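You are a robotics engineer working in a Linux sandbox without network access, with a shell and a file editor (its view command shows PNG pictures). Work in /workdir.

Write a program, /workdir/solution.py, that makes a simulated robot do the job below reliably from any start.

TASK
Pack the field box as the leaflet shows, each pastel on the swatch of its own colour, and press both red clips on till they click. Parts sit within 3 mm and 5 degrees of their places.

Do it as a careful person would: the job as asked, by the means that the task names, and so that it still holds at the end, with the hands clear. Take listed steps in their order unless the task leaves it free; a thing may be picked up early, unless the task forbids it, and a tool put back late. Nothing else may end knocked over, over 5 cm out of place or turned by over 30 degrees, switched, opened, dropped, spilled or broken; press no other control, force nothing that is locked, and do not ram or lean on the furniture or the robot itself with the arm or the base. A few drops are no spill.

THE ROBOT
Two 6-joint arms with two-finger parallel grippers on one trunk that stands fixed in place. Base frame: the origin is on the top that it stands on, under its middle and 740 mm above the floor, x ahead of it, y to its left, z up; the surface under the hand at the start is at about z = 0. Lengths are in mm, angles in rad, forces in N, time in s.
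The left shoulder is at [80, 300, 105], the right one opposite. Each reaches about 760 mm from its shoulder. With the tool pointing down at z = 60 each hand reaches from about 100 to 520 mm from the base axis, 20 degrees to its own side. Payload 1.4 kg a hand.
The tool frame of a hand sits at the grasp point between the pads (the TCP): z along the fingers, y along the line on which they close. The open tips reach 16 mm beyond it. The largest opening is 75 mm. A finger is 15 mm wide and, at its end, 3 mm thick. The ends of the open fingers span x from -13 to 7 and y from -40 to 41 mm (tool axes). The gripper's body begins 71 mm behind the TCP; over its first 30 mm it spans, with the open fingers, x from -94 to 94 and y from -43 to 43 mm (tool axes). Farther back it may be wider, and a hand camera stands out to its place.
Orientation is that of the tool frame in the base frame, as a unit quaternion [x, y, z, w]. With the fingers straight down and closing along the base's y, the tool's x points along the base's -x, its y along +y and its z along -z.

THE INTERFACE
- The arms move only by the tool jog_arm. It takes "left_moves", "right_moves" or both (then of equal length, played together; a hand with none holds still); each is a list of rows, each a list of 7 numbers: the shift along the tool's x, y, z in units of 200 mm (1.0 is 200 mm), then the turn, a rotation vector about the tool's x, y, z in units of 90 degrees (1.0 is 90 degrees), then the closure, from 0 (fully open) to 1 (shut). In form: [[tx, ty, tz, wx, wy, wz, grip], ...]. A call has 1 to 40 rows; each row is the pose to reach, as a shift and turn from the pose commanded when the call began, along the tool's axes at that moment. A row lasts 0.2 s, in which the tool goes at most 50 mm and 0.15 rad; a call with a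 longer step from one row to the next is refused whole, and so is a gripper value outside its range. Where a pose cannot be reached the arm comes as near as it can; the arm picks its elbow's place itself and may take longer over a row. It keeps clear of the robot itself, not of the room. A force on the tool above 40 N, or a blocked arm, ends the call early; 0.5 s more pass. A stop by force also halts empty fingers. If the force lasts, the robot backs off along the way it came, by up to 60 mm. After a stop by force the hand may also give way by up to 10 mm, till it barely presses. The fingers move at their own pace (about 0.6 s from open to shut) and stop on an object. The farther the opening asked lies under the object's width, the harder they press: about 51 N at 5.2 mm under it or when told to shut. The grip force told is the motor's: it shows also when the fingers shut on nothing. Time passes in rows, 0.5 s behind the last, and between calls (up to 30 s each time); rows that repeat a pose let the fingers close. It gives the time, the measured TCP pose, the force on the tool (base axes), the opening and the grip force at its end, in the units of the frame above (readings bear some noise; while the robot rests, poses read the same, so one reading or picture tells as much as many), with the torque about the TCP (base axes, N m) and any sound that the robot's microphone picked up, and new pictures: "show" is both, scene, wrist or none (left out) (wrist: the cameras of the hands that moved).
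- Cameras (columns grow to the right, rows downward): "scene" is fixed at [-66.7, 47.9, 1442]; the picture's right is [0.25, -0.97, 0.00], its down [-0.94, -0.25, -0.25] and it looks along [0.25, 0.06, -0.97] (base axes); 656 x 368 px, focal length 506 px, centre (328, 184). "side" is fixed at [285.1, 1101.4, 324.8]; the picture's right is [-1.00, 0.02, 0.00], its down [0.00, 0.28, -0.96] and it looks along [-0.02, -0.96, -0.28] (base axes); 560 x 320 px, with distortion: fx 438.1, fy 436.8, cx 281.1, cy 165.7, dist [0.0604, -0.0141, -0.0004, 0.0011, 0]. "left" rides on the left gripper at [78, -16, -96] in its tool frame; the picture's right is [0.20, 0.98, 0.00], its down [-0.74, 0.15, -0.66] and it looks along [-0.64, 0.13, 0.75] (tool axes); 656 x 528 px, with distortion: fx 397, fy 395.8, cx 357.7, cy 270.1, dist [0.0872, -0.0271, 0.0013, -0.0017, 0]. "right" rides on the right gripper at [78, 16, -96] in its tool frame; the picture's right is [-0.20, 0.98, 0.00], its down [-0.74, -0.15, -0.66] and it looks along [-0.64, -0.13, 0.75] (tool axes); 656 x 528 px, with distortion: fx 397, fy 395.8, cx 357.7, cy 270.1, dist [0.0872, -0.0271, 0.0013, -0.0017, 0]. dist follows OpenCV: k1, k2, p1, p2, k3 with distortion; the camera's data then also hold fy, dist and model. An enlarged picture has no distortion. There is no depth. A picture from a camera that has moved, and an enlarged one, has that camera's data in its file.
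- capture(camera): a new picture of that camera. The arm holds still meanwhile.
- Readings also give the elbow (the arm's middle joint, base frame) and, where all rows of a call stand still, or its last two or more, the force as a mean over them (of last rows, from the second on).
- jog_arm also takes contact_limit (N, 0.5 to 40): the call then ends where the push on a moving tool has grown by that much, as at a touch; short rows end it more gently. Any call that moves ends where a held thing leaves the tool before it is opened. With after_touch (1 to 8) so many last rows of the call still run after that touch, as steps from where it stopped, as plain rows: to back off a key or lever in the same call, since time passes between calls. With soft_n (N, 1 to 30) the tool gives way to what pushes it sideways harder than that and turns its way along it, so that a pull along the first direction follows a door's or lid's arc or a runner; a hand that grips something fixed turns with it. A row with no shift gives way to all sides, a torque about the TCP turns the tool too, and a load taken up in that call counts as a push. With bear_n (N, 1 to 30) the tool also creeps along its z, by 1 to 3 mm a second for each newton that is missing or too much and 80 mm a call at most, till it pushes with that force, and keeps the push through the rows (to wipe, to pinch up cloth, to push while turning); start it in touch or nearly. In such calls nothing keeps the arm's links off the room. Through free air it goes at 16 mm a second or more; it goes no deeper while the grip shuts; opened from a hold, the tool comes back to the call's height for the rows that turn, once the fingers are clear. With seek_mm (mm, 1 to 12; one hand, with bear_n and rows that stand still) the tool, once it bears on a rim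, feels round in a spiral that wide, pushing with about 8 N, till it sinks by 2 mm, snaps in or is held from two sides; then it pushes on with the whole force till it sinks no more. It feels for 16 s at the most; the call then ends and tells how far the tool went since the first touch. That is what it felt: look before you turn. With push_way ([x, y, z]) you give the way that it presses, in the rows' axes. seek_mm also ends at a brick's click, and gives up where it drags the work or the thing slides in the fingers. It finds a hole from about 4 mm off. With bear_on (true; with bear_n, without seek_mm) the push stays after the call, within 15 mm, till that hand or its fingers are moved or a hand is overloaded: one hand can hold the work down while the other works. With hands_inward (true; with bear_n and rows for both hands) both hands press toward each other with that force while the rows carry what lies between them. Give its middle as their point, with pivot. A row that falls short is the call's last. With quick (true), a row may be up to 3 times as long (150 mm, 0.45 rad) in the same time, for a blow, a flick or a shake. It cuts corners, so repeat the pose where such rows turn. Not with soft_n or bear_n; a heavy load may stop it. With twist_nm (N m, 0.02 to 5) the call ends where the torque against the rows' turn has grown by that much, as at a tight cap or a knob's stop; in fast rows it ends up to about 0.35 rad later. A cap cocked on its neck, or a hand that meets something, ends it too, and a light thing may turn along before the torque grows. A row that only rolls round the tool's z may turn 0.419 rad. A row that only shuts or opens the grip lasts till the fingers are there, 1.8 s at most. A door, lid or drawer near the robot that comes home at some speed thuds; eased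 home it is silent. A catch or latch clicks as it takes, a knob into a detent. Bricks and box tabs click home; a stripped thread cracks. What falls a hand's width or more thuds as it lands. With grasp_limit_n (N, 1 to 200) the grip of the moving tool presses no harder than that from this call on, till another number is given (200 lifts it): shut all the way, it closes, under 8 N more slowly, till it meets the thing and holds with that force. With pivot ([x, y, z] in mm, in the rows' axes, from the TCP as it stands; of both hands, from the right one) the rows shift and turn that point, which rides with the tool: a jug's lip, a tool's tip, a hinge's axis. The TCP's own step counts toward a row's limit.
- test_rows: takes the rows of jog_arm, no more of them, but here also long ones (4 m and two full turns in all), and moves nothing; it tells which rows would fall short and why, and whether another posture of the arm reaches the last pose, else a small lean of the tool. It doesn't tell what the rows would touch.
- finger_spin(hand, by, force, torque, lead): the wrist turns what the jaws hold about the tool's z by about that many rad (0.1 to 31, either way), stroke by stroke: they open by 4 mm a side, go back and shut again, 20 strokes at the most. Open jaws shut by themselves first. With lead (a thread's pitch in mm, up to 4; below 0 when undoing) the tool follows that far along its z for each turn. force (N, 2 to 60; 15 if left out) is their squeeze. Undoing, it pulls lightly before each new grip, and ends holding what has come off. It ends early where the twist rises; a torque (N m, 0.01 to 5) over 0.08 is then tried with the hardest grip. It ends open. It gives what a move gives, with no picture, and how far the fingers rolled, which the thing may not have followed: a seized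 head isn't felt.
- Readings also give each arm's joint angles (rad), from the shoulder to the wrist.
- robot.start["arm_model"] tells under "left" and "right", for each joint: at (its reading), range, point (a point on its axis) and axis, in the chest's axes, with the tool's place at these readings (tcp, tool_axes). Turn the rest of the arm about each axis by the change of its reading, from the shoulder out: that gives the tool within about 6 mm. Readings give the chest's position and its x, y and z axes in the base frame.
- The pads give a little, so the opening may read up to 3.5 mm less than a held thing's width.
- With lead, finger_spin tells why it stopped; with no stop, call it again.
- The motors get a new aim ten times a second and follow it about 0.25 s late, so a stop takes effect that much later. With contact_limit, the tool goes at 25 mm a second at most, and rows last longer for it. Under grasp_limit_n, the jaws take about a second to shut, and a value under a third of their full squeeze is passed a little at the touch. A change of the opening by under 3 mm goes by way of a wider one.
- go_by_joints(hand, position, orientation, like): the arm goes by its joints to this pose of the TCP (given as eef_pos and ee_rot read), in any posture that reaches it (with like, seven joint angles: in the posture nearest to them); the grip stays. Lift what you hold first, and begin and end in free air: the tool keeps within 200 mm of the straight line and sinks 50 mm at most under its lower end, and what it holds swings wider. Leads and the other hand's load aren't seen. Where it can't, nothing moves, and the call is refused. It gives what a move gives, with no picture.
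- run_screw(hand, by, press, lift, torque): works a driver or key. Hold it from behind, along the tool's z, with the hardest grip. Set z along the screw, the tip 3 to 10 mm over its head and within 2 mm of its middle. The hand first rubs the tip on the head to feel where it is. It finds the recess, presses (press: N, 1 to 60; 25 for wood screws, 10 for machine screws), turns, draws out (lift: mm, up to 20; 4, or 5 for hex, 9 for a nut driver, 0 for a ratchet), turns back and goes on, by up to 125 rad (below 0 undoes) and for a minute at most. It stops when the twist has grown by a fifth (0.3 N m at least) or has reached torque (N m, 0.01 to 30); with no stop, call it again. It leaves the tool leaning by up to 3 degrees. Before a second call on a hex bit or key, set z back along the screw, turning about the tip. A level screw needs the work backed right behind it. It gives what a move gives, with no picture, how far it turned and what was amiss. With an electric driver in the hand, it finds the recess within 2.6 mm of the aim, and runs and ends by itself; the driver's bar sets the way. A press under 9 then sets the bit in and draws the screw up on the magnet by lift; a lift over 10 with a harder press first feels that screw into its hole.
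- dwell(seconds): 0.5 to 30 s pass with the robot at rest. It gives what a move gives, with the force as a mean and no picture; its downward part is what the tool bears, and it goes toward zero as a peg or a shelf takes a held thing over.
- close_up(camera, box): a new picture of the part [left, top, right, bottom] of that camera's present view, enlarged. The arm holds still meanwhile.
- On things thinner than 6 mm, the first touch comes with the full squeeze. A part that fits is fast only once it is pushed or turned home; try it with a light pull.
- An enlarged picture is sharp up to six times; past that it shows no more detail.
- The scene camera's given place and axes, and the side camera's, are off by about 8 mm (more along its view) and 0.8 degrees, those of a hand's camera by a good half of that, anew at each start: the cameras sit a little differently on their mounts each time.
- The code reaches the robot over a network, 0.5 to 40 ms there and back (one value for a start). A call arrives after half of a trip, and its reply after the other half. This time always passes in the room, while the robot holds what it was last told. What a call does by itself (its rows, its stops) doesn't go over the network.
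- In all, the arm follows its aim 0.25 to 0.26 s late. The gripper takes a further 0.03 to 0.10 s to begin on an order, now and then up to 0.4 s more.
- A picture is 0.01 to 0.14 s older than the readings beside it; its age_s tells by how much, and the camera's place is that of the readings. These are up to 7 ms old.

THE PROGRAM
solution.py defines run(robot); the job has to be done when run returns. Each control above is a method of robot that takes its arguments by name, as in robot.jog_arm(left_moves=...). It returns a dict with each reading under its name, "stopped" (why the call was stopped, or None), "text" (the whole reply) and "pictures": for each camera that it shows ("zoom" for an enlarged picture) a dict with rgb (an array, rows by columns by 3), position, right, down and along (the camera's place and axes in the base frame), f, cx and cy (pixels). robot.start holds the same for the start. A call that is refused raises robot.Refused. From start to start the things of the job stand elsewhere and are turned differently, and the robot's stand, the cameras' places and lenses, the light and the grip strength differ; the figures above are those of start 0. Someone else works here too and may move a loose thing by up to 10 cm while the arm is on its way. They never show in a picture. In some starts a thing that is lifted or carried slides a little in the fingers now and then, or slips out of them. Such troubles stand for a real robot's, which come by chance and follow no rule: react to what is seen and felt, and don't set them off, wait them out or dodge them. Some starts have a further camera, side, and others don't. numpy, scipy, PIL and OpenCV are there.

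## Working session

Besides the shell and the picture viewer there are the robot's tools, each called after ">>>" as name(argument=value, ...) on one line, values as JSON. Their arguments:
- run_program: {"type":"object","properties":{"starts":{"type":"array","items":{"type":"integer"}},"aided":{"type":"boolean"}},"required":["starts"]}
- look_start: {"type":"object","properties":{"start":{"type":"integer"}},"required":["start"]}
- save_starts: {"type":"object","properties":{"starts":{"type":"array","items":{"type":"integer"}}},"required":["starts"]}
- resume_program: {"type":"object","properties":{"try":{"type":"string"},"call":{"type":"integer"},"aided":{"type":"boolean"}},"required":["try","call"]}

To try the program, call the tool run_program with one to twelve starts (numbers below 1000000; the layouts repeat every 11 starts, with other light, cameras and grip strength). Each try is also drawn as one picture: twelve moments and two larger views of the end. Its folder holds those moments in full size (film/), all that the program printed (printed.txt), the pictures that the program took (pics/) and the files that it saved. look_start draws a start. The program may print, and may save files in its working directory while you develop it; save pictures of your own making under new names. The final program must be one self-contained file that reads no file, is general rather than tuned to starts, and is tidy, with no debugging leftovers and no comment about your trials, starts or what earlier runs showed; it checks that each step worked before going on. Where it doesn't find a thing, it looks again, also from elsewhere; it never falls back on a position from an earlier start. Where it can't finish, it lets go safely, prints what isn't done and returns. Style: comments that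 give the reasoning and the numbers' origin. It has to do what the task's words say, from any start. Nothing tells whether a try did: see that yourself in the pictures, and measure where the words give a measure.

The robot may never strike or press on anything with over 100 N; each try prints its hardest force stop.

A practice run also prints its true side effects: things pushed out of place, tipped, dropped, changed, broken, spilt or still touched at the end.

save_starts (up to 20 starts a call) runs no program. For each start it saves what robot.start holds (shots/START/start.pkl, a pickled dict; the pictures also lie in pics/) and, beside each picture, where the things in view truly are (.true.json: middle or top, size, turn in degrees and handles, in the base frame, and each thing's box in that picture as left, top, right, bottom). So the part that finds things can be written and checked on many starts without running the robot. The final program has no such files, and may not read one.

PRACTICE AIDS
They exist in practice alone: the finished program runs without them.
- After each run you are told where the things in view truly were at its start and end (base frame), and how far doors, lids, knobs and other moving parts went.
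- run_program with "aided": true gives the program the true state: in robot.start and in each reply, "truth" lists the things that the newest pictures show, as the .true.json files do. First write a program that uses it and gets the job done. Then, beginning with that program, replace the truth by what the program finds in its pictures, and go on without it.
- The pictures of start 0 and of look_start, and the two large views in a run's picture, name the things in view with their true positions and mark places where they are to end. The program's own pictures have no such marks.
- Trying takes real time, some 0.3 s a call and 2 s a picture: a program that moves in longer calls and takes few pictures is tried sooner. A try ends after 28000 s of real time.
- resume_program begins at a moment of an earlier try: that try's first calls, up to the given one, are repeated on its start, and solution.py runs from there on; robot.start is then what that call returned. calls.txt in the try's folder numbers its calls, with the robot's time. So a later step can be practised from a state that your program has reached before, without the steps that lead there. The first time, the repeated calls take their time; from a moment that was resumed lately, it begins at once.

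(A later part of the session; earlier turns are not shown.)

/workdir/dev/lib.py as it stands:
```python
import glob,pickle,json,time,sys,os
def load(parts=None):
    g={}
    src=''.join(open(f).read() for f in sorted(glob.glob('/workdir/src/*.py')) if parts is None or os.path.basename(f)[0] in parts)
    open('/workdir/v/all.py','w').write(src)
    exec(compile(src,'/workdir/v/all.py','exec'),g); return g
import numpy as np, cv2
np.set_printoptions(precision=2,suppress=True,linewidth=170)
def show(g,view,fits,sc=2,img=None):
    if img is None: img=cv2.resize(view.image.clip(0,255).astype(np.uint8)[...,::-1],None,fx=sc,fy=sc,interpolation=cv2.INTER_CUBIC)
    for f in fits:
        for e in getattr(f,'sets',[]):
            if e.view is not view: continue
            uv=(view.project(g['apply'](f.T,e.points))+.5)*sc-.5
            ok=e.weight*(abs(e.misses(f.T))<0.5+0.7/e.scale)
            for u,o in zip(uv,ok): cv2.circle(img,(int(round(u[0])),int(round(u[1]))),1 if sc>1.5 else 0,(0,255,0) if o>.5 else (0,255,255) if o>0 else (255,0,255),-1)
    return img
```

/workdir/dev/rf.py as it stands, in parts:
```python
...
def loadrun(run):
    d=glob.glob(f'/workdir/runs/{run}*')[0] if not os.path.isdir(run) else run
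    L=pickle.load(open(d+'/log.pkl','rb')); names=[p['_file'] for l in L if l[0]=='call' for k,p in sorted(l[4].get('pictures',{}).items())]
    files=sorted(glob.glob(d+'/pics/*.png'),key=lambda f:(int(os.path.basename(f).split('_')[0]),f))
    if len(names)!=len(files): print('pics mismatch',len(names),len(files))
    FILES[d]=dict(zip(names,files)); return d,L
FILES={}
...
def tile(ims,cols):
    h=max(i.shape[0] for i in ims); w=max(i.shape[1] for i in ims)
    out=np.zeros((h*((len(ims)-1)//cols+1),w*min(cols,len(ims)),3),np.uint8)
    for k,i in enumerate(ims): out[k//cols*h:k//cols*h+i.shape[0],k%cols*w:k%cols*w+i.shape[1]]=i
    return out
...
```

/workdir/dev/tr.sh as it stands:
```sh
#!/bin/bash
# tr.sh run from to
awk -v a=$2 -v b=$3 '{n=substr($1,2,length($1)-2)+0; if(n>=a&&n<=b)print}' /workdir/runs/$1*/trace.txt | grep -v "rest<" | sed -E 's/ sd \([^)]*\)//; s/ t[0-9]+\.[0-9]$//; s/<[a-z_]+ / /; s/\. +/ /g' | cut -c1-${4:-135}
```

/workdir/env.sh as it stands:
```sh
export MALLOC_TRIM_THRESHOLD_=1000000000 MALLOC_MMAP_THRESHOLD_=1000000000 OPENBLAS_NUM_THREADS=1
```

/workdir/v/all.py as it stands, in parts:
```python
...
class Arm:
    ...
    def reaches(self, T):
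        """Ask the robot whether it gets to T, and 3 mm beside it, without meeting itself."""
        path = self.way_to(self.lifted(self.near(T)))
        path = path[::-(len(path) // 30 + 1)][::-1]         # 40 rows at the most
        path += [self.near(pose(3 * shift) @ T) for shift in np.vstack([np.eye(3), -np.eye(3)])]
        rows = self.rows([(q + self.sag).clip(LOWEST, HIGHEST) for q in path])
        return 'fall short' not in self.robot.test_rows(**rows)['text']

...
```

View /workdir/v/r.png

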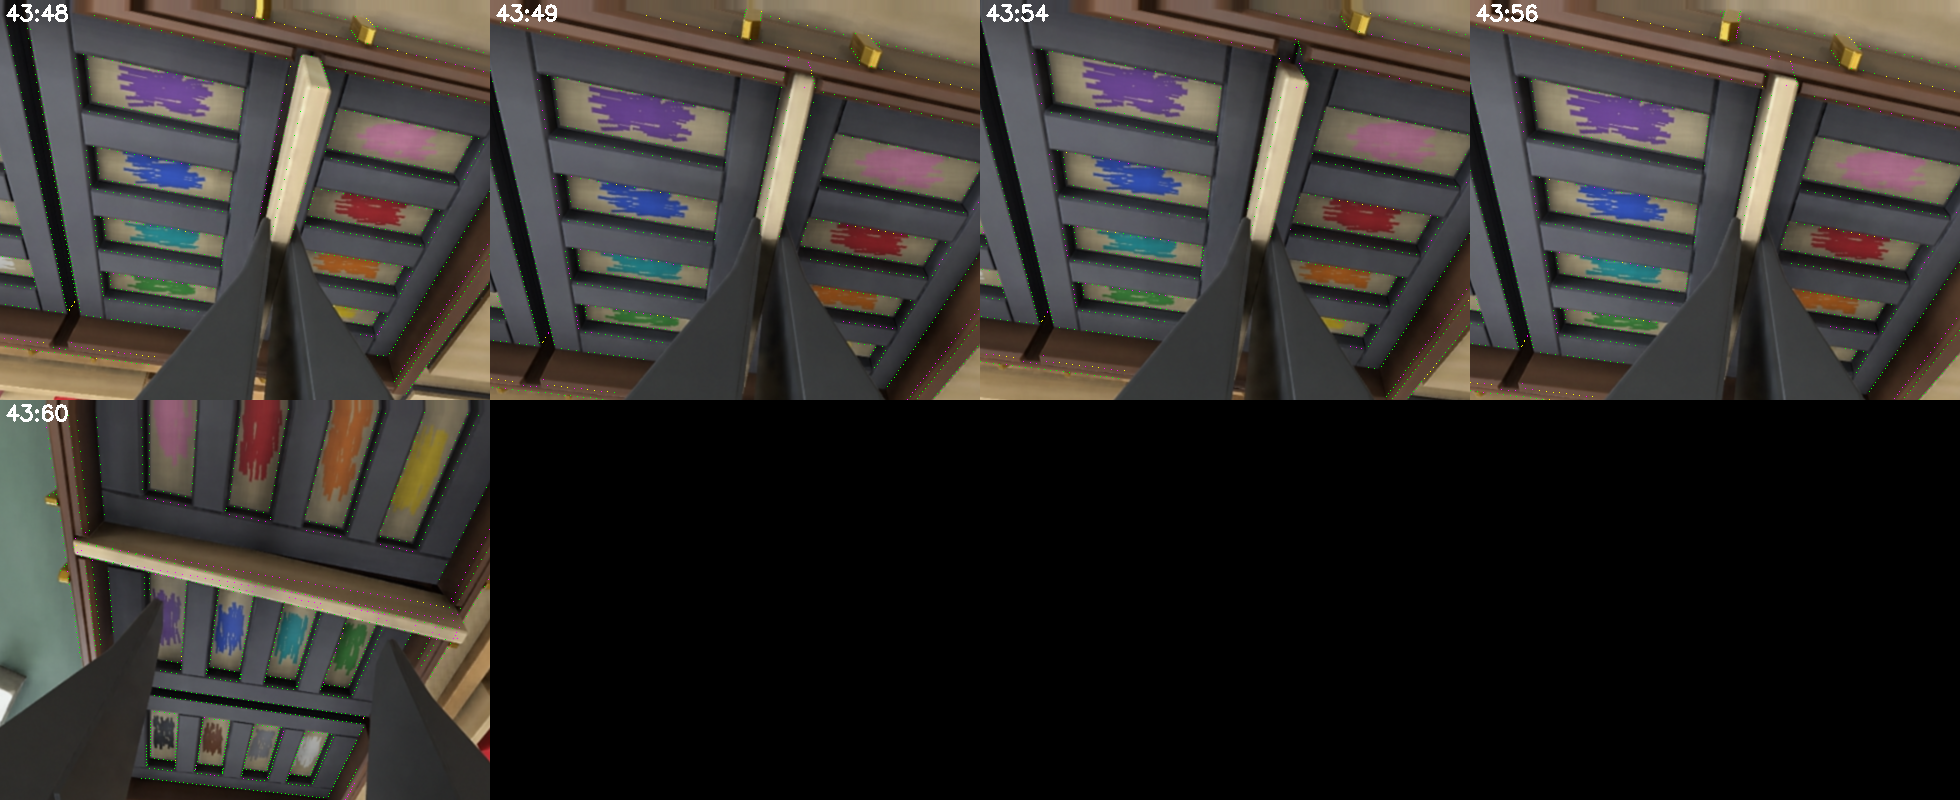

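```bash
cd /workdir; . ./env.sh; ls runs/026_start43/pics | sed -n 1,200p | grep -E "^0(49|56|60|70|71|75)" ; python3 - <<'E'
import cv2,numpy as np,glob
def rd(n): return cv2.imread(glob.glob(f'/workdir/runs/026_start43/pics/{n:03d}_left.png')[0])
a=rd(60); b=rd(71); c=rd(49)
t=[cv2.resize(a[160:300,450:590],None,fx=5,fy=5,interpolation=cv2.INTER_CUBIC),cv2.resize(a[90:230,120:260],None,fx=5,fy=5,interpolation=cv2.INTER_CUBIC),cv2.resize(c[250:390,70:210],None,fx=5,fy=5,interpolation=cv2.INTER_CUBIC)]
im=np.hstack(t); im=(255*(im/255.)**0.7).astype(np.uint8)
cv2.imwrite('/workdir/v/a.png',im)
E
cat dev/t61.py | head -40
```

```text
049_zoom.json
049_zoom.png
056_left.json
056_left.png
070_left.json
070_left.png
071_left.json
071_left.png
from rf import *
import re
g=load('abcde')
pose,turn,inv,gap,spread=[g[k] for k in 'pose turn inv gap spread'.split()]
for r in range(22,33):
    d,L=loadrun(f'019_start{r}')
    tr=open(d+'/trace.txt').read()
    for m in re.finditer(r'\[(\d+)\] (LOWER|MISSED) divider (\d) (\S+) (\S+)',tr):
        n=int(m[1]); out=[]
        for k in (n-1,n):
            H=[l[3] for l in L if l[0]=='fit' and l[1]==k and 'see_load' in l[2]][0]; B=[l[3] for l in L if l[0]=='fit' and l[1]==k and 'see_box' in l[2]][0]
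            seat=B['out']@pose(((-46,46)[int(m[3])-1],0,8))@turn(z=90)
            cam=np.sign((inv(seat)@H['T'])[0,3]); P=inv(seat)@H['out']
            end=g['apply'](P,[cam*78*np.sign(P[0,0]),0,0]); far=g['apply'](P,[-cam*78*np.sign(P[0,0]),0,0])
            out.append('end x%+.1f y%+.1f z%.1f far y%+.1f z%.1f dheld %s'%(end[0]*cam-78,end[1],end[2],far[1],far[2],six(gap(H['guess'],H['out']))))
        print(r,m[2][0],m[3],out[0],'||',out[1][:40])Traceback (most recent call last):
  File "<stdin>", line 3, in <module>
  File "<stdin>", line 2, in rd
IndexError: list index out of range
```

View /workdir/v/a.png

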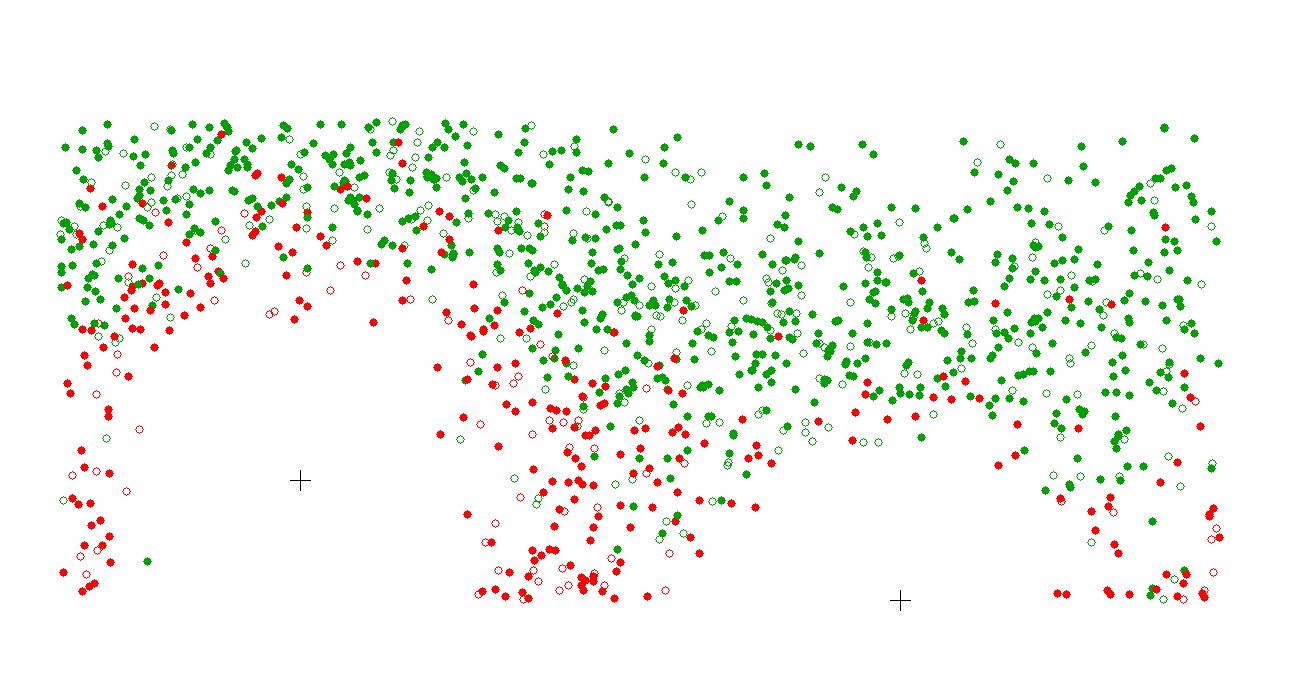

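```bash
cd /workdir; . ./env.sh; cat dev/rf.py | head -60; cd dev; cat > zoom.py <<'E'
"""zoom.py run:n:x0,y0,x1,y1 ... scale"""
from rf import *
args=sys.argv[1:]; sc=float(args.pop()); ims=[]
for a in args:
    r,n,b=a.split(':'); d,L=loadrun(r); x0,y0,x1,y1=map(int,b.split(','))
    im=cv2.imread([f for k,f in FILES[d].items() if k.startswith(f'{int(n):03d}_')][0])[y0:y1,x0:x1]
    im=cv2.resize(im,None,fx=sc,fy=sc,interpolation=cv2.INTER_CUBIC); ims.append((255*(im/255.)**0.7).astype(np.uint8))
cv2.imwrite('/workdir/v/a.png',tile(ims,max(1,int(2000/ims[0].shape[1]))))
E
python3 zoom.py 026_start43:60:450,160,580,290 026_start43:60:120,90,250,220 026_start43:48:90,260,220,390 5
```

```text
"""replay fits: rf.py RUN out.png call[,call..] [scale]"""
from lib import *
def loadrun(run):
    d=glob.glob(f'/workdir/runs/{run}*')[0] if not os.path.isdir(run) else run
    L=pickle.load(open(d+'/log.pkl','rb')); names=[p['_file'] for l in L if l[0]=='call' for k,p in sorted(l[4].get('pictures',{}).items())]
    files=sorted(glob.glob(d+'/pics/*.png'),key=lambda f:(int(os.path.basename(f).split('_')[0]),f))
    if len(names)!=len(files): print('pics mismatch',len(names),len(files))
    FILES[d]=dict(zip(names,files)); return d,L
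FILES={}
def pic(d,meta):
    p=dict(meta); p['rgb']=cv2.imread(FILES[d][meta['_file']])[...,::-1].copy(); return p
def mkview(g,d,a):
    v=g['View'].of(pic(d,a['meta']),a['T'],a['gain']); v.solids=list(a['solids']); return v
def six(d): return '(%.1f %.1f %.1f | %.1f %.1f %.1f)'%(*d[:3],*np.degrees(d[3:]))
def refit(g,d,a,**o):
    v=mkview(g,d,a); return v,g['fit_blocks']([v],a['blocks'],a['guess'],a['doubt'],a['others'],**{**a['o'],**o})
def tile(ims,cols):
    h=max(i.shape[0] for i in ims); w=max(i.shape[1] for i in ims)
    out=np.zeros((h*((len(ims)-1)//cols+1),w*min(cols,len(ims)),3),np.uint8)
    for k,i in enumerate(ims): out[k//cols*h:k//cols*h+i.shape[0],k%cols*w:k%cols*w+i.shape[1]]=i
    return out
if __name__=='__main__':
    g=load('abcde'); d,L=loadrun(sys.argv[1]); sc=float(sys.argv[3]) if len(sys.argv)>3 else 1; ims=[]
    for n in map(int,sys.argv[2].split(',')):
        img=None
        for l in L:
            if l[0]=='fit' and l[1]==n:
                v,f=refit(g,d,l[3]); print(n,l[2],'%.2f was %.2f'%(f.support,l[3]['support']),six(g['gap'](l[3]['guess'],f.T)))
                img=show(g,v,[f],sc,img)
        if img is None: img=cv2.resize(cv2.imread([f for k,f in FILES[d].items() if k.startswith(f'{n:03d}_')][0]),None,fx=sc,fy=sc)
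        img=img[:int(430*sc)].copy(); cv2.putText(img,str(n),(5,20),0,.7,(255,255,255),2); ims.append(img)
    cv2.imwrite('/workdir/v/r.png',tile(ims,max(1,int(2000/ims[0].shape[1]))))
def scene_views(g,d,L,n,fix=np.eye(4)):
    """views of the last scene capture at or before call n"""
    C=[l for l in L if l[0]=='call' and l[1]<=n]; k=max(i for i,l in enumerate(C) if l[2]=='capture'); V=[]
    for l in C[k:]:
        if l[2] not in('capture','close_up'): break
        p=pic(d,list(l[4]['pictures'].values())[0]); V.append(g['View'].of(p,V[0].T if V else fix@g['camera_pose'](p)))
    return V
```

View /workdir/v/a.png

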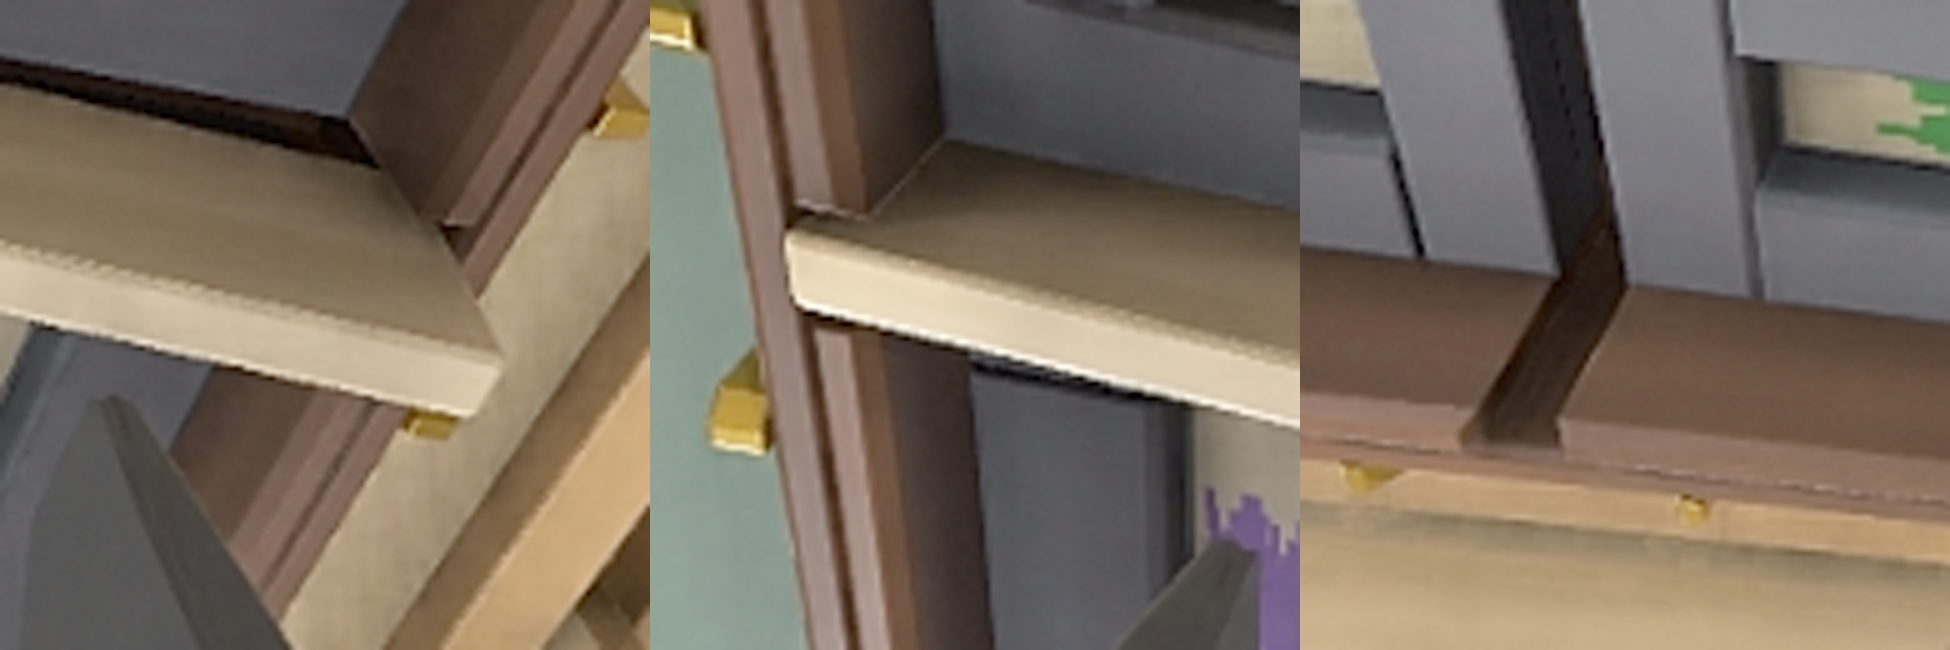

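```bash
cd /workdir; . ./env.sh; cd dev; python3 zoom.py 026_start43:48:330,20,450,260 026_start43:49:330,20,450,260 026_start43:54:330,20,450,260 026_start43:56:330,20,450,260 4
```

```text
(no output)
```

View /workdir/v/a.png

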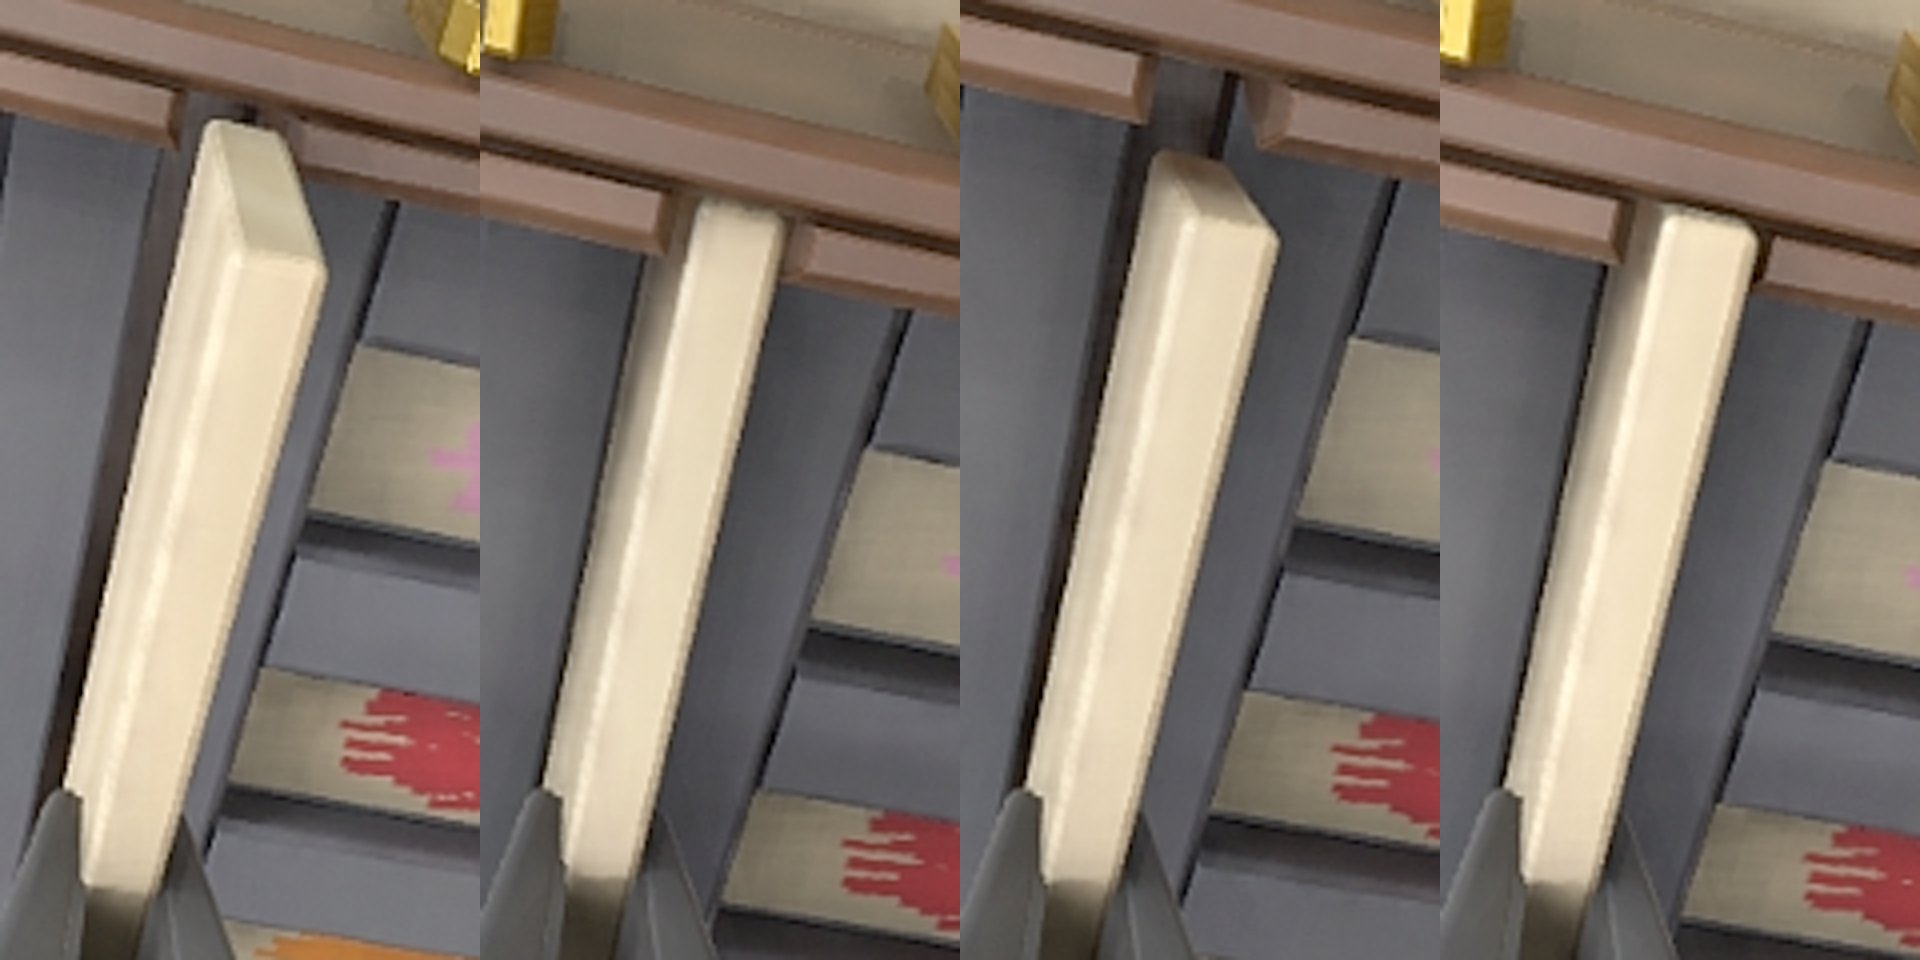

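```bash
cd /workdir; dev/tr.sh 026_start38 49 112 150 | grep -v "fit see_box\|fit_within"; ls runs/026_start38/
```

```text
[49] l inspect n22 at [300 250 103.] err (0.4 -1.4 1.4 | 0.0 0.0 -0.0) F [ 1 -1 -0.] w74.7 t196
[49]   fit inspect sup 1.00 n104 d (-0.0 0.1 0.6 | 0.1 -0.1 0.2)
[49]   fit inspect sup 1.00 n104 d (0.0 0.2 1.2 | 0.8 -0.1 0.2)
[49] SEATED divider 1 0.6
[49] PACK divider 2
[50] CHOOSE divider 2 left at [443 117 8.] side 0 pitch 0 cost 0.0 open 20 room 4.5
[51] l approach n19 at [440 141 87.] err (-0.4 -0.3 -0.4 | -0.2 -0.0 -0.3) F [-0 0 -0.] w20.9 t201
[51]   fit sight sup 0.93 n69 d (0.0 1.6 -0.3 | -0.4 -0.5 0.2)
[52] l close_in n10 at [440 143 61.] err (-1.4 1.0 0.3 | 0.2 0.2 -0.1) F [-1 0 0.] w20.9 t203
[52]   fit sight sup 0.59 n76 d (0.3 -0.0 -0.0 | -0.6 -0.5 0.1)
[52]   fit sight sup 0.32 n72 d (-2.3 -5.6 1.7 | -0.9 2.6 -3.4)
[52] SETBACK the divider 2 is not where it was
[59] survey box [300.8 204.8   8.1] -90.0 missing []
[59] PACK divider 2
[60]   REFUSED l [440 141 39.] left hand would fall short: row 15, 16, 17, 18, 19, 20, 21, 22, 23, 24 (row 15: joint 6 at its end (1 is at th
[61]   REFUSED l [440 140 39.] left hand would fall short: row 15, 16, 17, 18, 19, 20, 21, 22, 23, 24 (row 15: joint 6 at its end (1 is at th
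[62]   REFUSED l [440 143 39.] left hand would fall short: row 14, 15, 16, 17, 18, 19, 20, 21, 22, 23 (row 14: joint 6 at its end (1 is at th
[63]   REFUSED l [440 141 39.] left hand would fall short: row 15, 16, 17, 18, 19, 20, 21, 22, 23, 24 (row 15: joint 6 at its end (1 is at th
[64]   REFUSED l [440 149 40.] left hand would fall short: row 15, 16, 17, 18, 19, 20, 21, 22, 23, 24 (row 15: joint 6 at its end (1 is at th
[65]   REFUSED l [440 140 39.] left hand would fall short: row 15, 16, 17, 18, 19, 20, 21, 22, 23, 24 (row 15: joint 6 at its end (1 is at th
[66]   REFUSED l [440 148 40.] left hand would fall short: row 15, 16, 17, 18, 19, 20, 21, 22, 23, 24 (row 15: joint 6 at its end (1 is at th
[67]   REFUSED l [440 143 39.] left hand would fall short: row 14, 15, 16, 17, 18, 19, 20, 21, 22, 23 (row 14: joint 6 at its end (1 is at th
[68]   REFUSED l [440 151 39.] left hand would fall short: row 14, 15, 16, 17, 18, 19, 20, 21, 22, 23 (row 14: joint 6 at its end (1 is at th
[69]   REFUSED l [440 149 40.] left hand would fall short: row 15, 16, 17, 18, 19, 20, 21, 22, 23, 24 (row 15: joint 6 at its end (1 is at th
[70]   REFUSED l [440 148 40.] left hand would fall short: row 15, 16, 17, 18, 19, 20, 21, 22, 23, 24 (row 15: joint 6 at its end (1 is at th
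[71]   REFUSED l [440 151 39.] left hand would fall short: row 14, 15, 16, 17, 18, 19, 20, 21, 22, 23 (row 14: joint 6 at its end (1 is at th
[72]   REFUSED l [440 144 39.] left hand would fall short: row 14, 15, 16, 17, 18, 19, 20, 21, 22, 23 (row 14: joint 6 at its end (1 is at th
[73]   REFUSED l [440 144 39.] left hand would fall short: row 14, 15, 16, 17, 18, 19, 20, 21, 22, 23 (row 14: joint 6 at its end (1 is at th
[74]   REFUSED l [440 152 39.] left hand would fall short: row 14, 15, 16, 17, 18, 19, 20, 21, 22, 23 (row 14: joint 6 at its end (1 is at th
[75]   REFUSED l [440 152 39.] left hand would fall short: row 14, 15, 16, 17, 18, 19, 20, 21, 22, 23 (row 14: joint 6 at its end (1 is at th
[75] SETBACK no arm gets at the divider 2
[83] survey box [300.7 204.9   8.1] -89.8 missing []
[83] PACK divider 2
[84]   REFUSED l [440 141 40.] left hand would fall short: row 15, 16, 17, 18, 19, 20, 21, 22, 23, 24 (row 15: joint 6 at its end (1 is at th
[85]   REFUSED l [440 140 40.] left hand would fall short: row 15, 16, 17, 18, 19, 20, 21, 22, 23, 24 (row 15: joint 6 at its end (1 is at th
[86]   REFUSED l [440 142 39.] left hand would fall short: row 14, 15, 16, 17, 18, 19, 20, 21, 22, 23 (row 14: joint 6 at its end (1 is at th
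[87]   REFUSED l [440 141 40.] left hand would fall short: row 15, 16, 17, 18, 19, 20, 21, 22, 23, 24 (row 15: joint 6 at its end (1 is at th
[88]   REFUSED l [440 149 40.] left hand would fall short: row 15, 16, 17, 18, 19, 20, 21, 22, 23, 24 (row 15: joint 6 at its end (1 is at th
[89]   REFUSED l [440 140 40.] left hand would fall short: row 15, 16, 17, 18, 19, 20, 21, 22, 23, 24 (row 15: joint 6 at its end (1 is at th
[90]   REFUSED l [440 148 40.] left hand would fall short: row 15, 16, 17, 18, 19, 20, 21, 22, 23, 24 (row 15: joint 6 at its end (1 is at th
[91]   REFUSED l [440 142 39.] left hand would fall short: row 14, 15, 16, 17, 18, 19, 20, 21, 22, 23 (row 14: joint 6 at its end (1 is at th
[92]   REFUSED l [440 150 40.] left hand would fall short: row 14, 15, 16, 17, 18, 19, 20, 21, 22, 23 (row 14: joint 6 at its end (1 is at th
[93]   REFUSED l [440 149 40.] left hand would fall short: row 15, 16, 17, 18, 19, 20, 21, 22, 23, 24 (row 15: joint 6 at its end (1 is at th
[94]   REFUSED l [440 148 40.] left hand would fall short: row 15, 16, 17, 18, 19, 20, 21, 22, 23, 24 (row 15: joint 6 at its end (1 is at th
[95]   REFUSED l [440 150 40.] left hand would fall short: row 14, 15, 16, 17, 18, 19, 20, 21, 22, 23 (row 14: joint 6 at its end (1 is at th
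[96] CHOOSE divider 2 right at [443 117 8.] side 180 pitch -20 cost 4.4 open 20 room 3.0
[98] r approach n34 at [441 78 87.] err (1.3 -2.0 -2.1 | -0.2 0.0 0.1) F [ 1 1 -0.] w20.1 t255
[98]   fit sight sup 0.82 n64 d (-1.5 0.2 -0.6 | -0.7 0.0 0.1)
[99] r close_in n10 at [441 82 56.] err (-0.4 0.3 -2.4 | -0.2 -0.0 0.1) F [1 1 1.] w20.1 t257
[99]   fit sight sup 0.66 n59 d (-1.1 -2.0 0.5 | -0.2 -0.6 0.3)
[100] r close_in n12 at [439 82 40.] err (0.1 -0.9 2.4 | 0.1 -0.1 -0.1) F [-0 0 -0.] w20.1 t260
[102] r grip 30 at [439 83 41.] w5.2 f30
[104] r set_down n24 at [175 155 106.] err (-0.2 0.9 1.2 | -0.1 0.3 0.0) F [0 0 1.] w5.2 t270
[105] r set_down n9 at [176 159 36.] err (1.0 3.6 5.9 | 1.3 -0.3 0.0) F [-0 0 2.] w5.2 t272
[107] r grip None at [175 157 34.] w14.2 f0
[108] r rise n4 at [176 154 84.] err (0.9 -1.0 -2.8 | -0.1 0.0 0.1) F [-1 -0 -0.] w14.2 t275
[111]   REFUSED l [175 215 31.] left hand would fall short: row 16, 17, 18, 19, 20, 21, 22, 23, 24, 25 (row 16: joint 6 at its end (1 is at th
[112]   REFUSED l [175 214 31.] left hand would fall short: row 17, 18, 19, 20, 21, 22, 23, 24, 25, 26 (row 17: joint 6 at its end (1 is at th
calls.txt
film
film.png
log.pkl
pics
plan_011.jpg
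plan_035.jpg
plan_059.jpg
plan_083.jpg
plan_169.jpg
plan_256.jpg
plan_339.jpg
plan_426.jpg
plan_513.jpg
plan_600.jpg
printed.txt
solution.py
trace.txt
```

```bash
cd /workdir; for s in 34 35 36 38 39 41 44; do echo "== $s"; grep REFUSED runs/026_start$s/trace.txt | sed -E 's/.*\(row [0-9]+: //' | cut -c1-30 | sort | uniq -c | sort -rn | head -4; done; cd dev; . ../env.sh; python3 - <<'E'
from rf import *
import collections,re
for r in (34,38,39,44):
    d,L=loadrun(f'026_start{r}'); c=collections.Counter()
    for l in L:
        if l[0]=='call' and l[2]=='test_rows' and 'fall short' in l[4]['text']:
            rows=np.array(list(l[3].values())[0]); jump=np.linalg.norm(np.diff(rows[:,3:6],axis=0),axis=1).max()
            c[(jump>2,re.sub(r'.*?\(row \d+: ','',l[4]['text'])[:60])]+=1
    print(r,c.most_common(6))
E
```

```text
== 34
    108 joint 6 at its end (1 is at th
      2 joint 4 at its end (1 is at th
      1 joint 6 at its end (1 
      1 joint 6 at its end
== 35
      5 joint 6 at its end (1 
      4 joint 6 at its end
      3 joint 6 at its end (1 is at th
== 36
      3 joint 6 at its end (1 
      1 joint 6 at its end
== 38
    231 joint 6 at its end (1 is at th
== 39
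    909 joint 6 at its end (1 is at th
     12 joint 4 at its end (1 is at th
      6 joint 6 at its end (1 is a
      6 joint 6 at its end (1 
== 41
     65 the arm would meet the robot's
     35 joint 6 at
     28 joint 6 at its
     12 joint 6 at its end (1 is at th
== 44
    129 joint 6 at its end (1 is at th
     10 joint 4 at its end (1 is at th
      1 joint 6 at its
34 [((np.True_, 'joint 6 at its end (1 is at the shoulder); short by 35.0 mm '), 34), ((np.True_, 'joint 6 at its end (1 is at the shoulder); short by 36.0 mm '), 28), ((np.True_, 'joint 6 at its end (1 is at the shoulder); short by 37.0 mm '), 20), ((np.True_, 'joint 6 at its end (1 is at the shoulder); short by 38.0 mm '), 10), ((np.True_, 'joint 6 at its end (1 is at the shoulder); short by 34.0 mm '), 5), ((np.True_, 'joint 6 at its end (1 is at the shoulder); short by 20.0 mm '), 4)]
38 [((np.True_, 'joint 6 at its end (1 is at the shoulder); short by 29.0 mm '), 48), ((np.True_, 'joint 6 at its end (1 is at the shoulder); short by 20.0 mm '), 30), ((np.True_, 'joint 6 at its end (1 is at the shoulder); short by 21.0 mm '), 28), ((np.True_, 'joint 6 at its end (1 is at the shoulder); short by 28.0 mm '), 24), ((np.True_, 'joint 6 at its end (1 is at the shoulder); short by 19.0 mm '), 23), ((np.True_, 'joint 6 at its end (1 is at the shoulder); short by 36.0 mm '), 14)]
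39 [((np.True_, 'joint 6 at its end (1 is at the shoulder); short by 24.0 mm '), 142), ((np.True_, 'joint 6 at its end (1 is at the shoulder); short by 22.0 mm '), 130), ((np.True_, 'joint 6 at its end (1 is at the shoulder); short by 41.0 mm '), 100), ((np.True_, 'joint 6 at its end (1 is at the shoulder); short by 23.0 mm '), 99), ((np.True_, 'joint 6 at its end (1 is at the shoulder); short by 21.0 mm '), 84), ((np.True_, 'joint 6 at its end (1 is at the shoulder); short by 42.0 mm '), 51)]
44 [((np.True_, 'joint 6 at its end (1 is at the shoulder); short by 38.0 mm '), 26), ((np.True_, 'joint 6 at its end (1 is at the shoulder); short by 19.0 mm '), 18), ((np.True_, 'joint 6 at its end (1 is at the shoulder); short by 20.0 mm '), 18), ((np.True_, 'joint 6 at its end (1 is at the shoulder); short by 39.0 mm '), 14), ((np.True_, 'joint 6 at its end (1 is at the shoulder); short by 18.0 mm '), 13), ((np.True_, 'joint 6 at its end (1 is at the shoulder); short by 37.0 mm '), 7)]
```

```bash
cd /workdir; for a in "34 150 275" "39 205 430"; do set -- $a; echo "== $1"; dev/tr.sh 026_start$1 $2 $3 130 | grep -E "CHOOSE|SETBACK|PACK|set_down|survey|SEATED|MISSED" | awk '!/set_down n[0-9]+ at .* (9[0-9]|1[0-9][0-9])\.?\]/' | head -24; done
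```

```text
== 34
[153] SEATED yellow pastel 1.0
[153] PACK purple pastel
[154] CHOOSE purple pastel left at [184 164 2.] side 0 pitch -10 cost 0.7 open 31 room 2.3
[158] SETBACK the left arm was stopped: out of reach
[167] survey box [303 193.1   8.2] -91.1 missing []
[167] PACK purple pastel
[178] CHOOSE purple pastel right at [184 164 2.] side 180 pitch -10 cost 2.2 open 25 room 5.0
[187] r set_down n8 at [220 -6 32.] err (-0.4 0.8 4.5 | 0.3 -0.0 0.3) F [-0 0 2.] w16.1 t519
[220] CHOOSE purple pastel right at [220 -5 8.] side 180 pitch 0 cost 0.0 open 31 room 13.4
[228] r set_down n8 at [220 -5 32.] err (-0.4 1.1 4.4 | 0.2 -0.2 -0.1) F [0 1 2.] w16.6 t554
[262] CHOOSE purple pastel right at [220 -5 8.] side 180 pitch 0 cost 0.0 open 31 room 13.4
[270] r set_down n8 at [220 -6 32.] err (-0.1 0.7 4.0 | 0.2 -0.2 -0.3) F [1 1 2.] w16.3 t591
[273] SETBACK no grip on the purple pastel serves to pack it
== 39
[205] SEATED purple pastel 0.8
[205] PACK blue pastel
[206] CHOOSE blue pastel left at [ 298 -108 8.] side 180 pitch 10 cost 0.7 open 31 room 31.5
[213] SETBACK the left arm was stopped: stopped in row 9 (left hand): the held thing left the tool; the commanded pose is now the 
[227] survey box [300.9 211.9   7.9] -86.8 missing []
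[227] PACK blue pastel
[229] CHOOSE blue pastel left at [277 -80 8.] side 180 pitch 10 cost 0.7 open 31 room 18.1
[237] SETBACK the left arm was stopped: stopped in row 9 (left hand): the held thing left the tool; the commanded pose is now the 
[252] survey box [300.9 211.9   7.8] -86.8 missing []
[252] PACK blue pastel
[254] CHOOSE blue pastel right at [232 -29 4.] side 90 pitch 0 cost 5.0 open 70 room 3.2
[264] r set_down n9 at [174 131 26.] err (0.0 1.4 7.8 | 0.1 0.3 0.0) F [-0 1 3.] w55.6 t747
[338] CHOOSE blue pastel right at [175 130 0.] side 0 pitch -10 cost 0.7 open 31 room 15.1
[346] r set_down n9 at [174 145 28.] err (-1.0 2.2 7.5 | 0.5 -0.1 -0.1) F [1 4 3.] w16.3 t801
[413] CHOOSE blue pastel right at [175 145 0.] side 0 pitch -10 cost 0.7 open 31 room 14.3
[421] r set_down n9 at [175 144 27.] err (-0.0 1.0 7.1 | -0.0 -0.1 -0.3) F [0 4 5.] w16.5 t847
[424] SETBACK no grip on the blue pastel serves to pack it
```

```bash
cd /workdir; dev/tr.sh 026_start34 154 166 150; echo; dev/tr.sh 026_start41 56 60 150;  dev/tr.sh 026_start41 199 204 150; echo; dev/tr.sh 026_start41 60 330 130 | grep -E "CHOOSE|SETBACK|PACK|survey" | head -24; cd dev; . ../env.sh; python3 - <<'E'
from rf import *
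d,L=loadrun('026_start34')
for l in L:
    if l[0]=='call' and l[1] in (157,158): print(l[1],l[2],l[4]['text'][:420].replace('\n',' | '))
E
```

```text
[154] CHOOSE purple pastel left at [184 164 2.] side 0 pitch -10 cost 0.7 open 31 room 2.3
[155] l approach n20 at [183 166 87.] err (0.0 0.3 0.6 | -0.3 -0.4 -0.2) F [ 1 -0 -0.] w33.1 t465
[155]   fit sight sup 0.97 n75 d (-0.1 -2.2 -0.1 | 0.3 -0.5 0.3)
[156] l close_in n10 at [180 166 41.] err (-0.5 0.1 -0.1 | 0.1 0.3 0.2) F [-1 -0 0.] w31.5 t468
[156]   fit sight sup 0.95 n73 d (-0.7 -0.5 -0.7 | -0.5 0.0 -0.1)
[158] SETBACK the left arm was stopped: out of reach
[158] l close_in n11 at [181 166 31.] err (0.9 -0.2 6.3 | -0.0 -0.1 -0.0) F [-1 0 0.] w31.5 t470

[56] l rise n4 at [260 254 100.] err (0.1 0.4 -0.7 | -0.0 0.2 -0.1) F [-0 -0 -2.] w14.6 t190
[57] l inspect n22 at [285 255 102.] err (-0.0 0.6 0.3 | -0.0 0.1 0.0) F [-0 1 -0.] w74.7 t195
[57]   fit see_box sup 0.94 n1255 d (0.6 2.0 0.2 | -0.2 -0.5 -0.2)
[57]   fit inspect sup 1.00 n104 d (-0.3 0.0 0.3 | 0.2 0.0 0.1)
[57]   fit inspect sup 1.00 n104 d (-0.6 0.1 0.9 | 0.9 0.1 0.1)
[57] SEATED divider 1 0.5
[57] PACK divider 2
[58] CHOOSE divider 2 left at [435 124 8.] side 0 pitch 0 cost 0.0 open 20 room 4.5
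[59] l approach n19 at [431 149 88.] err (0.1 -0.4 0.2 | -0.0 -0.0 0.2) F [ 0 -0 -0.] w19.9 t201
[59]   fit sight sup 0.77 n63 d (-0.7 1.8 -0.3 | -0.4 -0.5 0.3)
[60] l close_in n10 at [433 149 61.] err (-0.4 -1.4 0.1 | -0.2 -0.0 -0.3) F [-0 0 -0.] w19.9 t203
[60]   fit sight sup 0.25 n49 d (-0.9 -4.7 -0.5 | 0.8 0.4 -3.4)
[60]   fit sight sup 0.44 n51 d (0.8 -6.8 0.3 | -1.2 -0.9 -5.0)
[60] SETBACK the divider 2 is not where it was
[199]   REFUSED r [  42 -154 24.] right hand would fall short: row 23, 24, 25, 26, 27, 28, 29, 30 (row 23: the arm would meet the robot's body; 
[200]   REFUSED r [  42 -152 24.] right hand would fall short: row 23, 24, 25, 26, 27, 28, 29, 30 (row 23: the arm would meet the robot's body; 
[201] CHOOSE purple pastel right at [  42 -154 0.] side 0 pitch -20 cost 8.2 open 34 room 0.9
[203] r approach n32 at [  27 -150 90.] err (0.1 0.6 0.7 | -0.2 0.1 0.2) F [0 0 0.] w33.4 t585
[203]   fit sight sup 1.00 n72 d (-0.4 2.8 2.8 | -0.1 -1.1 0.6)
[204] r close_in n10 at [  26 -148 43.] err (-0.6 -0.3 0.6 | 0.1 -0.1 -0.0) F [-1 -1 0.] w33.4 t587
[204]   fit sight sup 0.00 n49 d (0.0 0.0 0.0 | 0.0 0.0 -0.0)
[204]   fit sight sup 0.00 n48 d (0.0 0.0 0.0 | 0.0 -0.0 0.0)
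[204] SETBACK the purple pastel is not where it was

[60] SETBACK the divider 2 is not where it was
[69] survey box [289.4 207 7.8] -87.7 missing []
[69] PACK divider 2
[70] CHOOSE divider 2 left at [435 124 8.] side 180 pitch 10 cost 0.7 open 20 room 4.3
[83] PACK pink pastel
[85] CHOOSE pink pastel right at [475 -77 7.] side 0 pitch -10 cost 0.7 open 31 room 24.1
[99] CHOOSE pink pastel left at [295 10 8.] side 0 pitch 0 cost 0.0 open 31 room 12.2
[114] PACK red pastel
[115] CHOOSE red pastel left at [221 -23 5.] side 0 pitch 0 cost 0.0 open 31 room 50.0
[130] PACK orange pastel
[132] CHOOSE orange pastel right at [599 -85 0.] side 180 pitch -30 cost 9.2 open 34 room 9.6
[147] CHOOSE orange pastel left at [295 10 8.] side 180 pitch 0 cost 0.0 open 31 room 13.1
[160] PACK yellow pastel
[162] CHOOSE yellow pastel right at [ 423 -184 5.] side 180 pitch 0 cost 0.0 open 31 room 7.9
[176] CHOOSE yellow pastel left at [295 10 8.] side 180 pitch 0 cost 0.0 open 31 room 14.2
[191] PACK purple pastel
[201] CHOOSE purple pastel right at [  42 -154 0.] side 0 pitch -20 cost 8.2 open 34 room 0.9
[204] SETBACK the purple pastel is not where it was
[214] survey box [289.6 206.8   7.4] -87.6 missing []
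[214] PACK purple pastel
157 jog_arm time_s: 469.0 | left_eef_pos: [177.2, 176.7, 30.1] | left_ee_rot: [0.591, 0.803, -0.048, 0.056] | left_contact_force: [-0.1, -0.4, 0.6] | left_moment: [0.03, 0.03, -0.04] | left_grip_width: 31.5 | left_gripper_force: 0.0 | left_joint angles: [0.848, -0.307, 0.0, 2.45, 0.867, 1.503, -0.417] | left_elbow: [19.7, 345.9, 355.2] | left hand out of reach, approached as far as the arm can: row 3 (row 3: the arm would meet the robot's body; s
158 go_by_joints time_s: 469.7 | left_eef_pos: [177.7, 176.7, 30.0] | left_ee_rot: [0.591, 0.803, -0.047, 0.056] | left_contact_force: [-0.6, 0.4, 0.5] | left_moment: [0.0, -0.01, 0.02] | left_grip_width: 31.5 | left_gripper_force: 0.0 | left_joint angles: [0.846, -0.305, 0.0, 2.45, 0.867, 1.503, -0.419] | left_elbow: [20.5, 344.7, 358.4] | right_eef_pos: [238.9, -552.9, 171.1] | right_ee_rot: [0.456, 0.889, -0.025, 0.042] | right_contact_force: [1.0, -0.
```

```bash
cd /workdir; . ./env.sh; ls runs/026_start35/*.jpg; dev/tr.sh 026_start35 37 64 130 | grep -v "fit " | head -30;  grep -n "clip" runs/026_start35/trace.txt | grep -v SETBACK | cut -c1-140| tail -8; python3 - <<'E'
import cv2,glob
fs=sorted(glob.glob('/workdir/runs/026_start35/plan_*.jpg'))
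ims=[cv2.imread(f) for f in (fs[1],fs[3])]
import numpy as np
w=min(i.shape[1] for i in ims)
im=np.vstack([i[:,:w] for i in ims]); print(im.shape)
cv2.imwrite('/workdir/v/a.png',cv2.resize(im,None,fx=1400/w,fy=1400/w,interpolation=cv2.INTER_AREA))
E
```

```text
runs/026_start35/plan_013.jpg
runs/026_start35/plan_037.jpg
runs/026_start35/plan_063.jpg
runs/026_start35/plan_095.jpg
runs/026_start35/plan_136.jpg
runs/026_start35/plan_178.jpg
runs/026_start35/plan_463.jpg
runs/026_start35/plan_516.jpg
[37] survey box [236.7 102.3   9.6] 174.9 missing ['orange pastel', 'yellow pastel', 'clip 2']
[37] HUNT orange pastel
[39] l hunt n45 at [236 102 129.] err (-0.7 -0.0 -0.6 | -0.0 0.1 -0.2) F [ 0 2 -1.] w74.9 t156
[39] HUNT found [446 -8 5.] [  1 1 -88.]
[39] HUNT yellow pastel
[40] l hunt n9 at [236 102 130.] err (-0.2 -0.1 -0.4 | 0.2 0.1 0.1) F [-1 -0 0.] w74.9 t160
[40] HUNT found [462 -13 6.] [  2 -10 -96.]
[41] CHOOSE teal pastel left at [324 -9 8.] side 0 pitch -10 cost 4.0 open 25 room 1.7
[42] l approach n19 at [323 -16 97.] err (-0.3 -0.1 -1.0 | -0.1 0.0 0.1) F [0 0 0.] w24.6 t168
[43] l close_in n11 at [325 -15 49.] err (1.2 -0.2 2.6 | -0.3 -0.1 -0.0) F [-1 0 -0.] w24.6 t171
[44] l close_in n11 at [324 -15 32.] err (0.3 0.1 1.5 | 0.1 -0.1 0.0) F [ 1 -1 0.] w24.6 t174
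[46] l grip 15 at [324 -14 31.] w15.9 f15
[47] l pick n15 at [317 -43 31.] err (-0.9 6.4 1.5 | 1.0 0.2 0.1) F [-1 -0 0.] w15.9 t180
[50] l set_down n36 at [219 256 94.] err (-0.7 -0.4 -0.7 | -0.0 -0.0 -0.0) F [1 1 1.] w15.9 t194
[51] l set_down n8 at [221 257 34.] err (1.0 0.3 2.6 | 0.3 -0.2 0.2) F [ 1 -0 3.] w15.9 t196
[53] l grip None at [221 257 33.] w25.0 f0
[54] l rise n4 at [220 257 86.] err (-0.0 0.9 -0.0 | 0.2 0.4 0.2) F [ 0 0 -1.] w25.0 t199
[63] survey box [230.9  96.2   7.6] 171.2 missing ['clip 2']
[64]   REFUSED l [250 -18 32.] left hand would fall short: row 14, 15, 16, 17, 18, 19, 20, 21, 22, 23, 24, 25, 26 (row 14: joint 6
119:[136] survey box [231.   96.    7.3] 171.2 missing ['clip 2']
120:[136] HUNT clip 2
782:[516] PACK clip 1
783:[517] CHOOSE clip 1 left at [345. 660.   0.] side 90 pitch -10 cost 0.7 open 64 room 12.2
799:[527] LOWER clip 1 0.7 2.4
805:[534] PACK clip 2
807:[536] CHOOSE clip 2 right at [ 290. -174.    6.] side 270 pitch 0 cost 0.0 open 64 room 22.8
823:[545] LOWER clip 2 1.0 1.8
(1216, 1024, 3)
```

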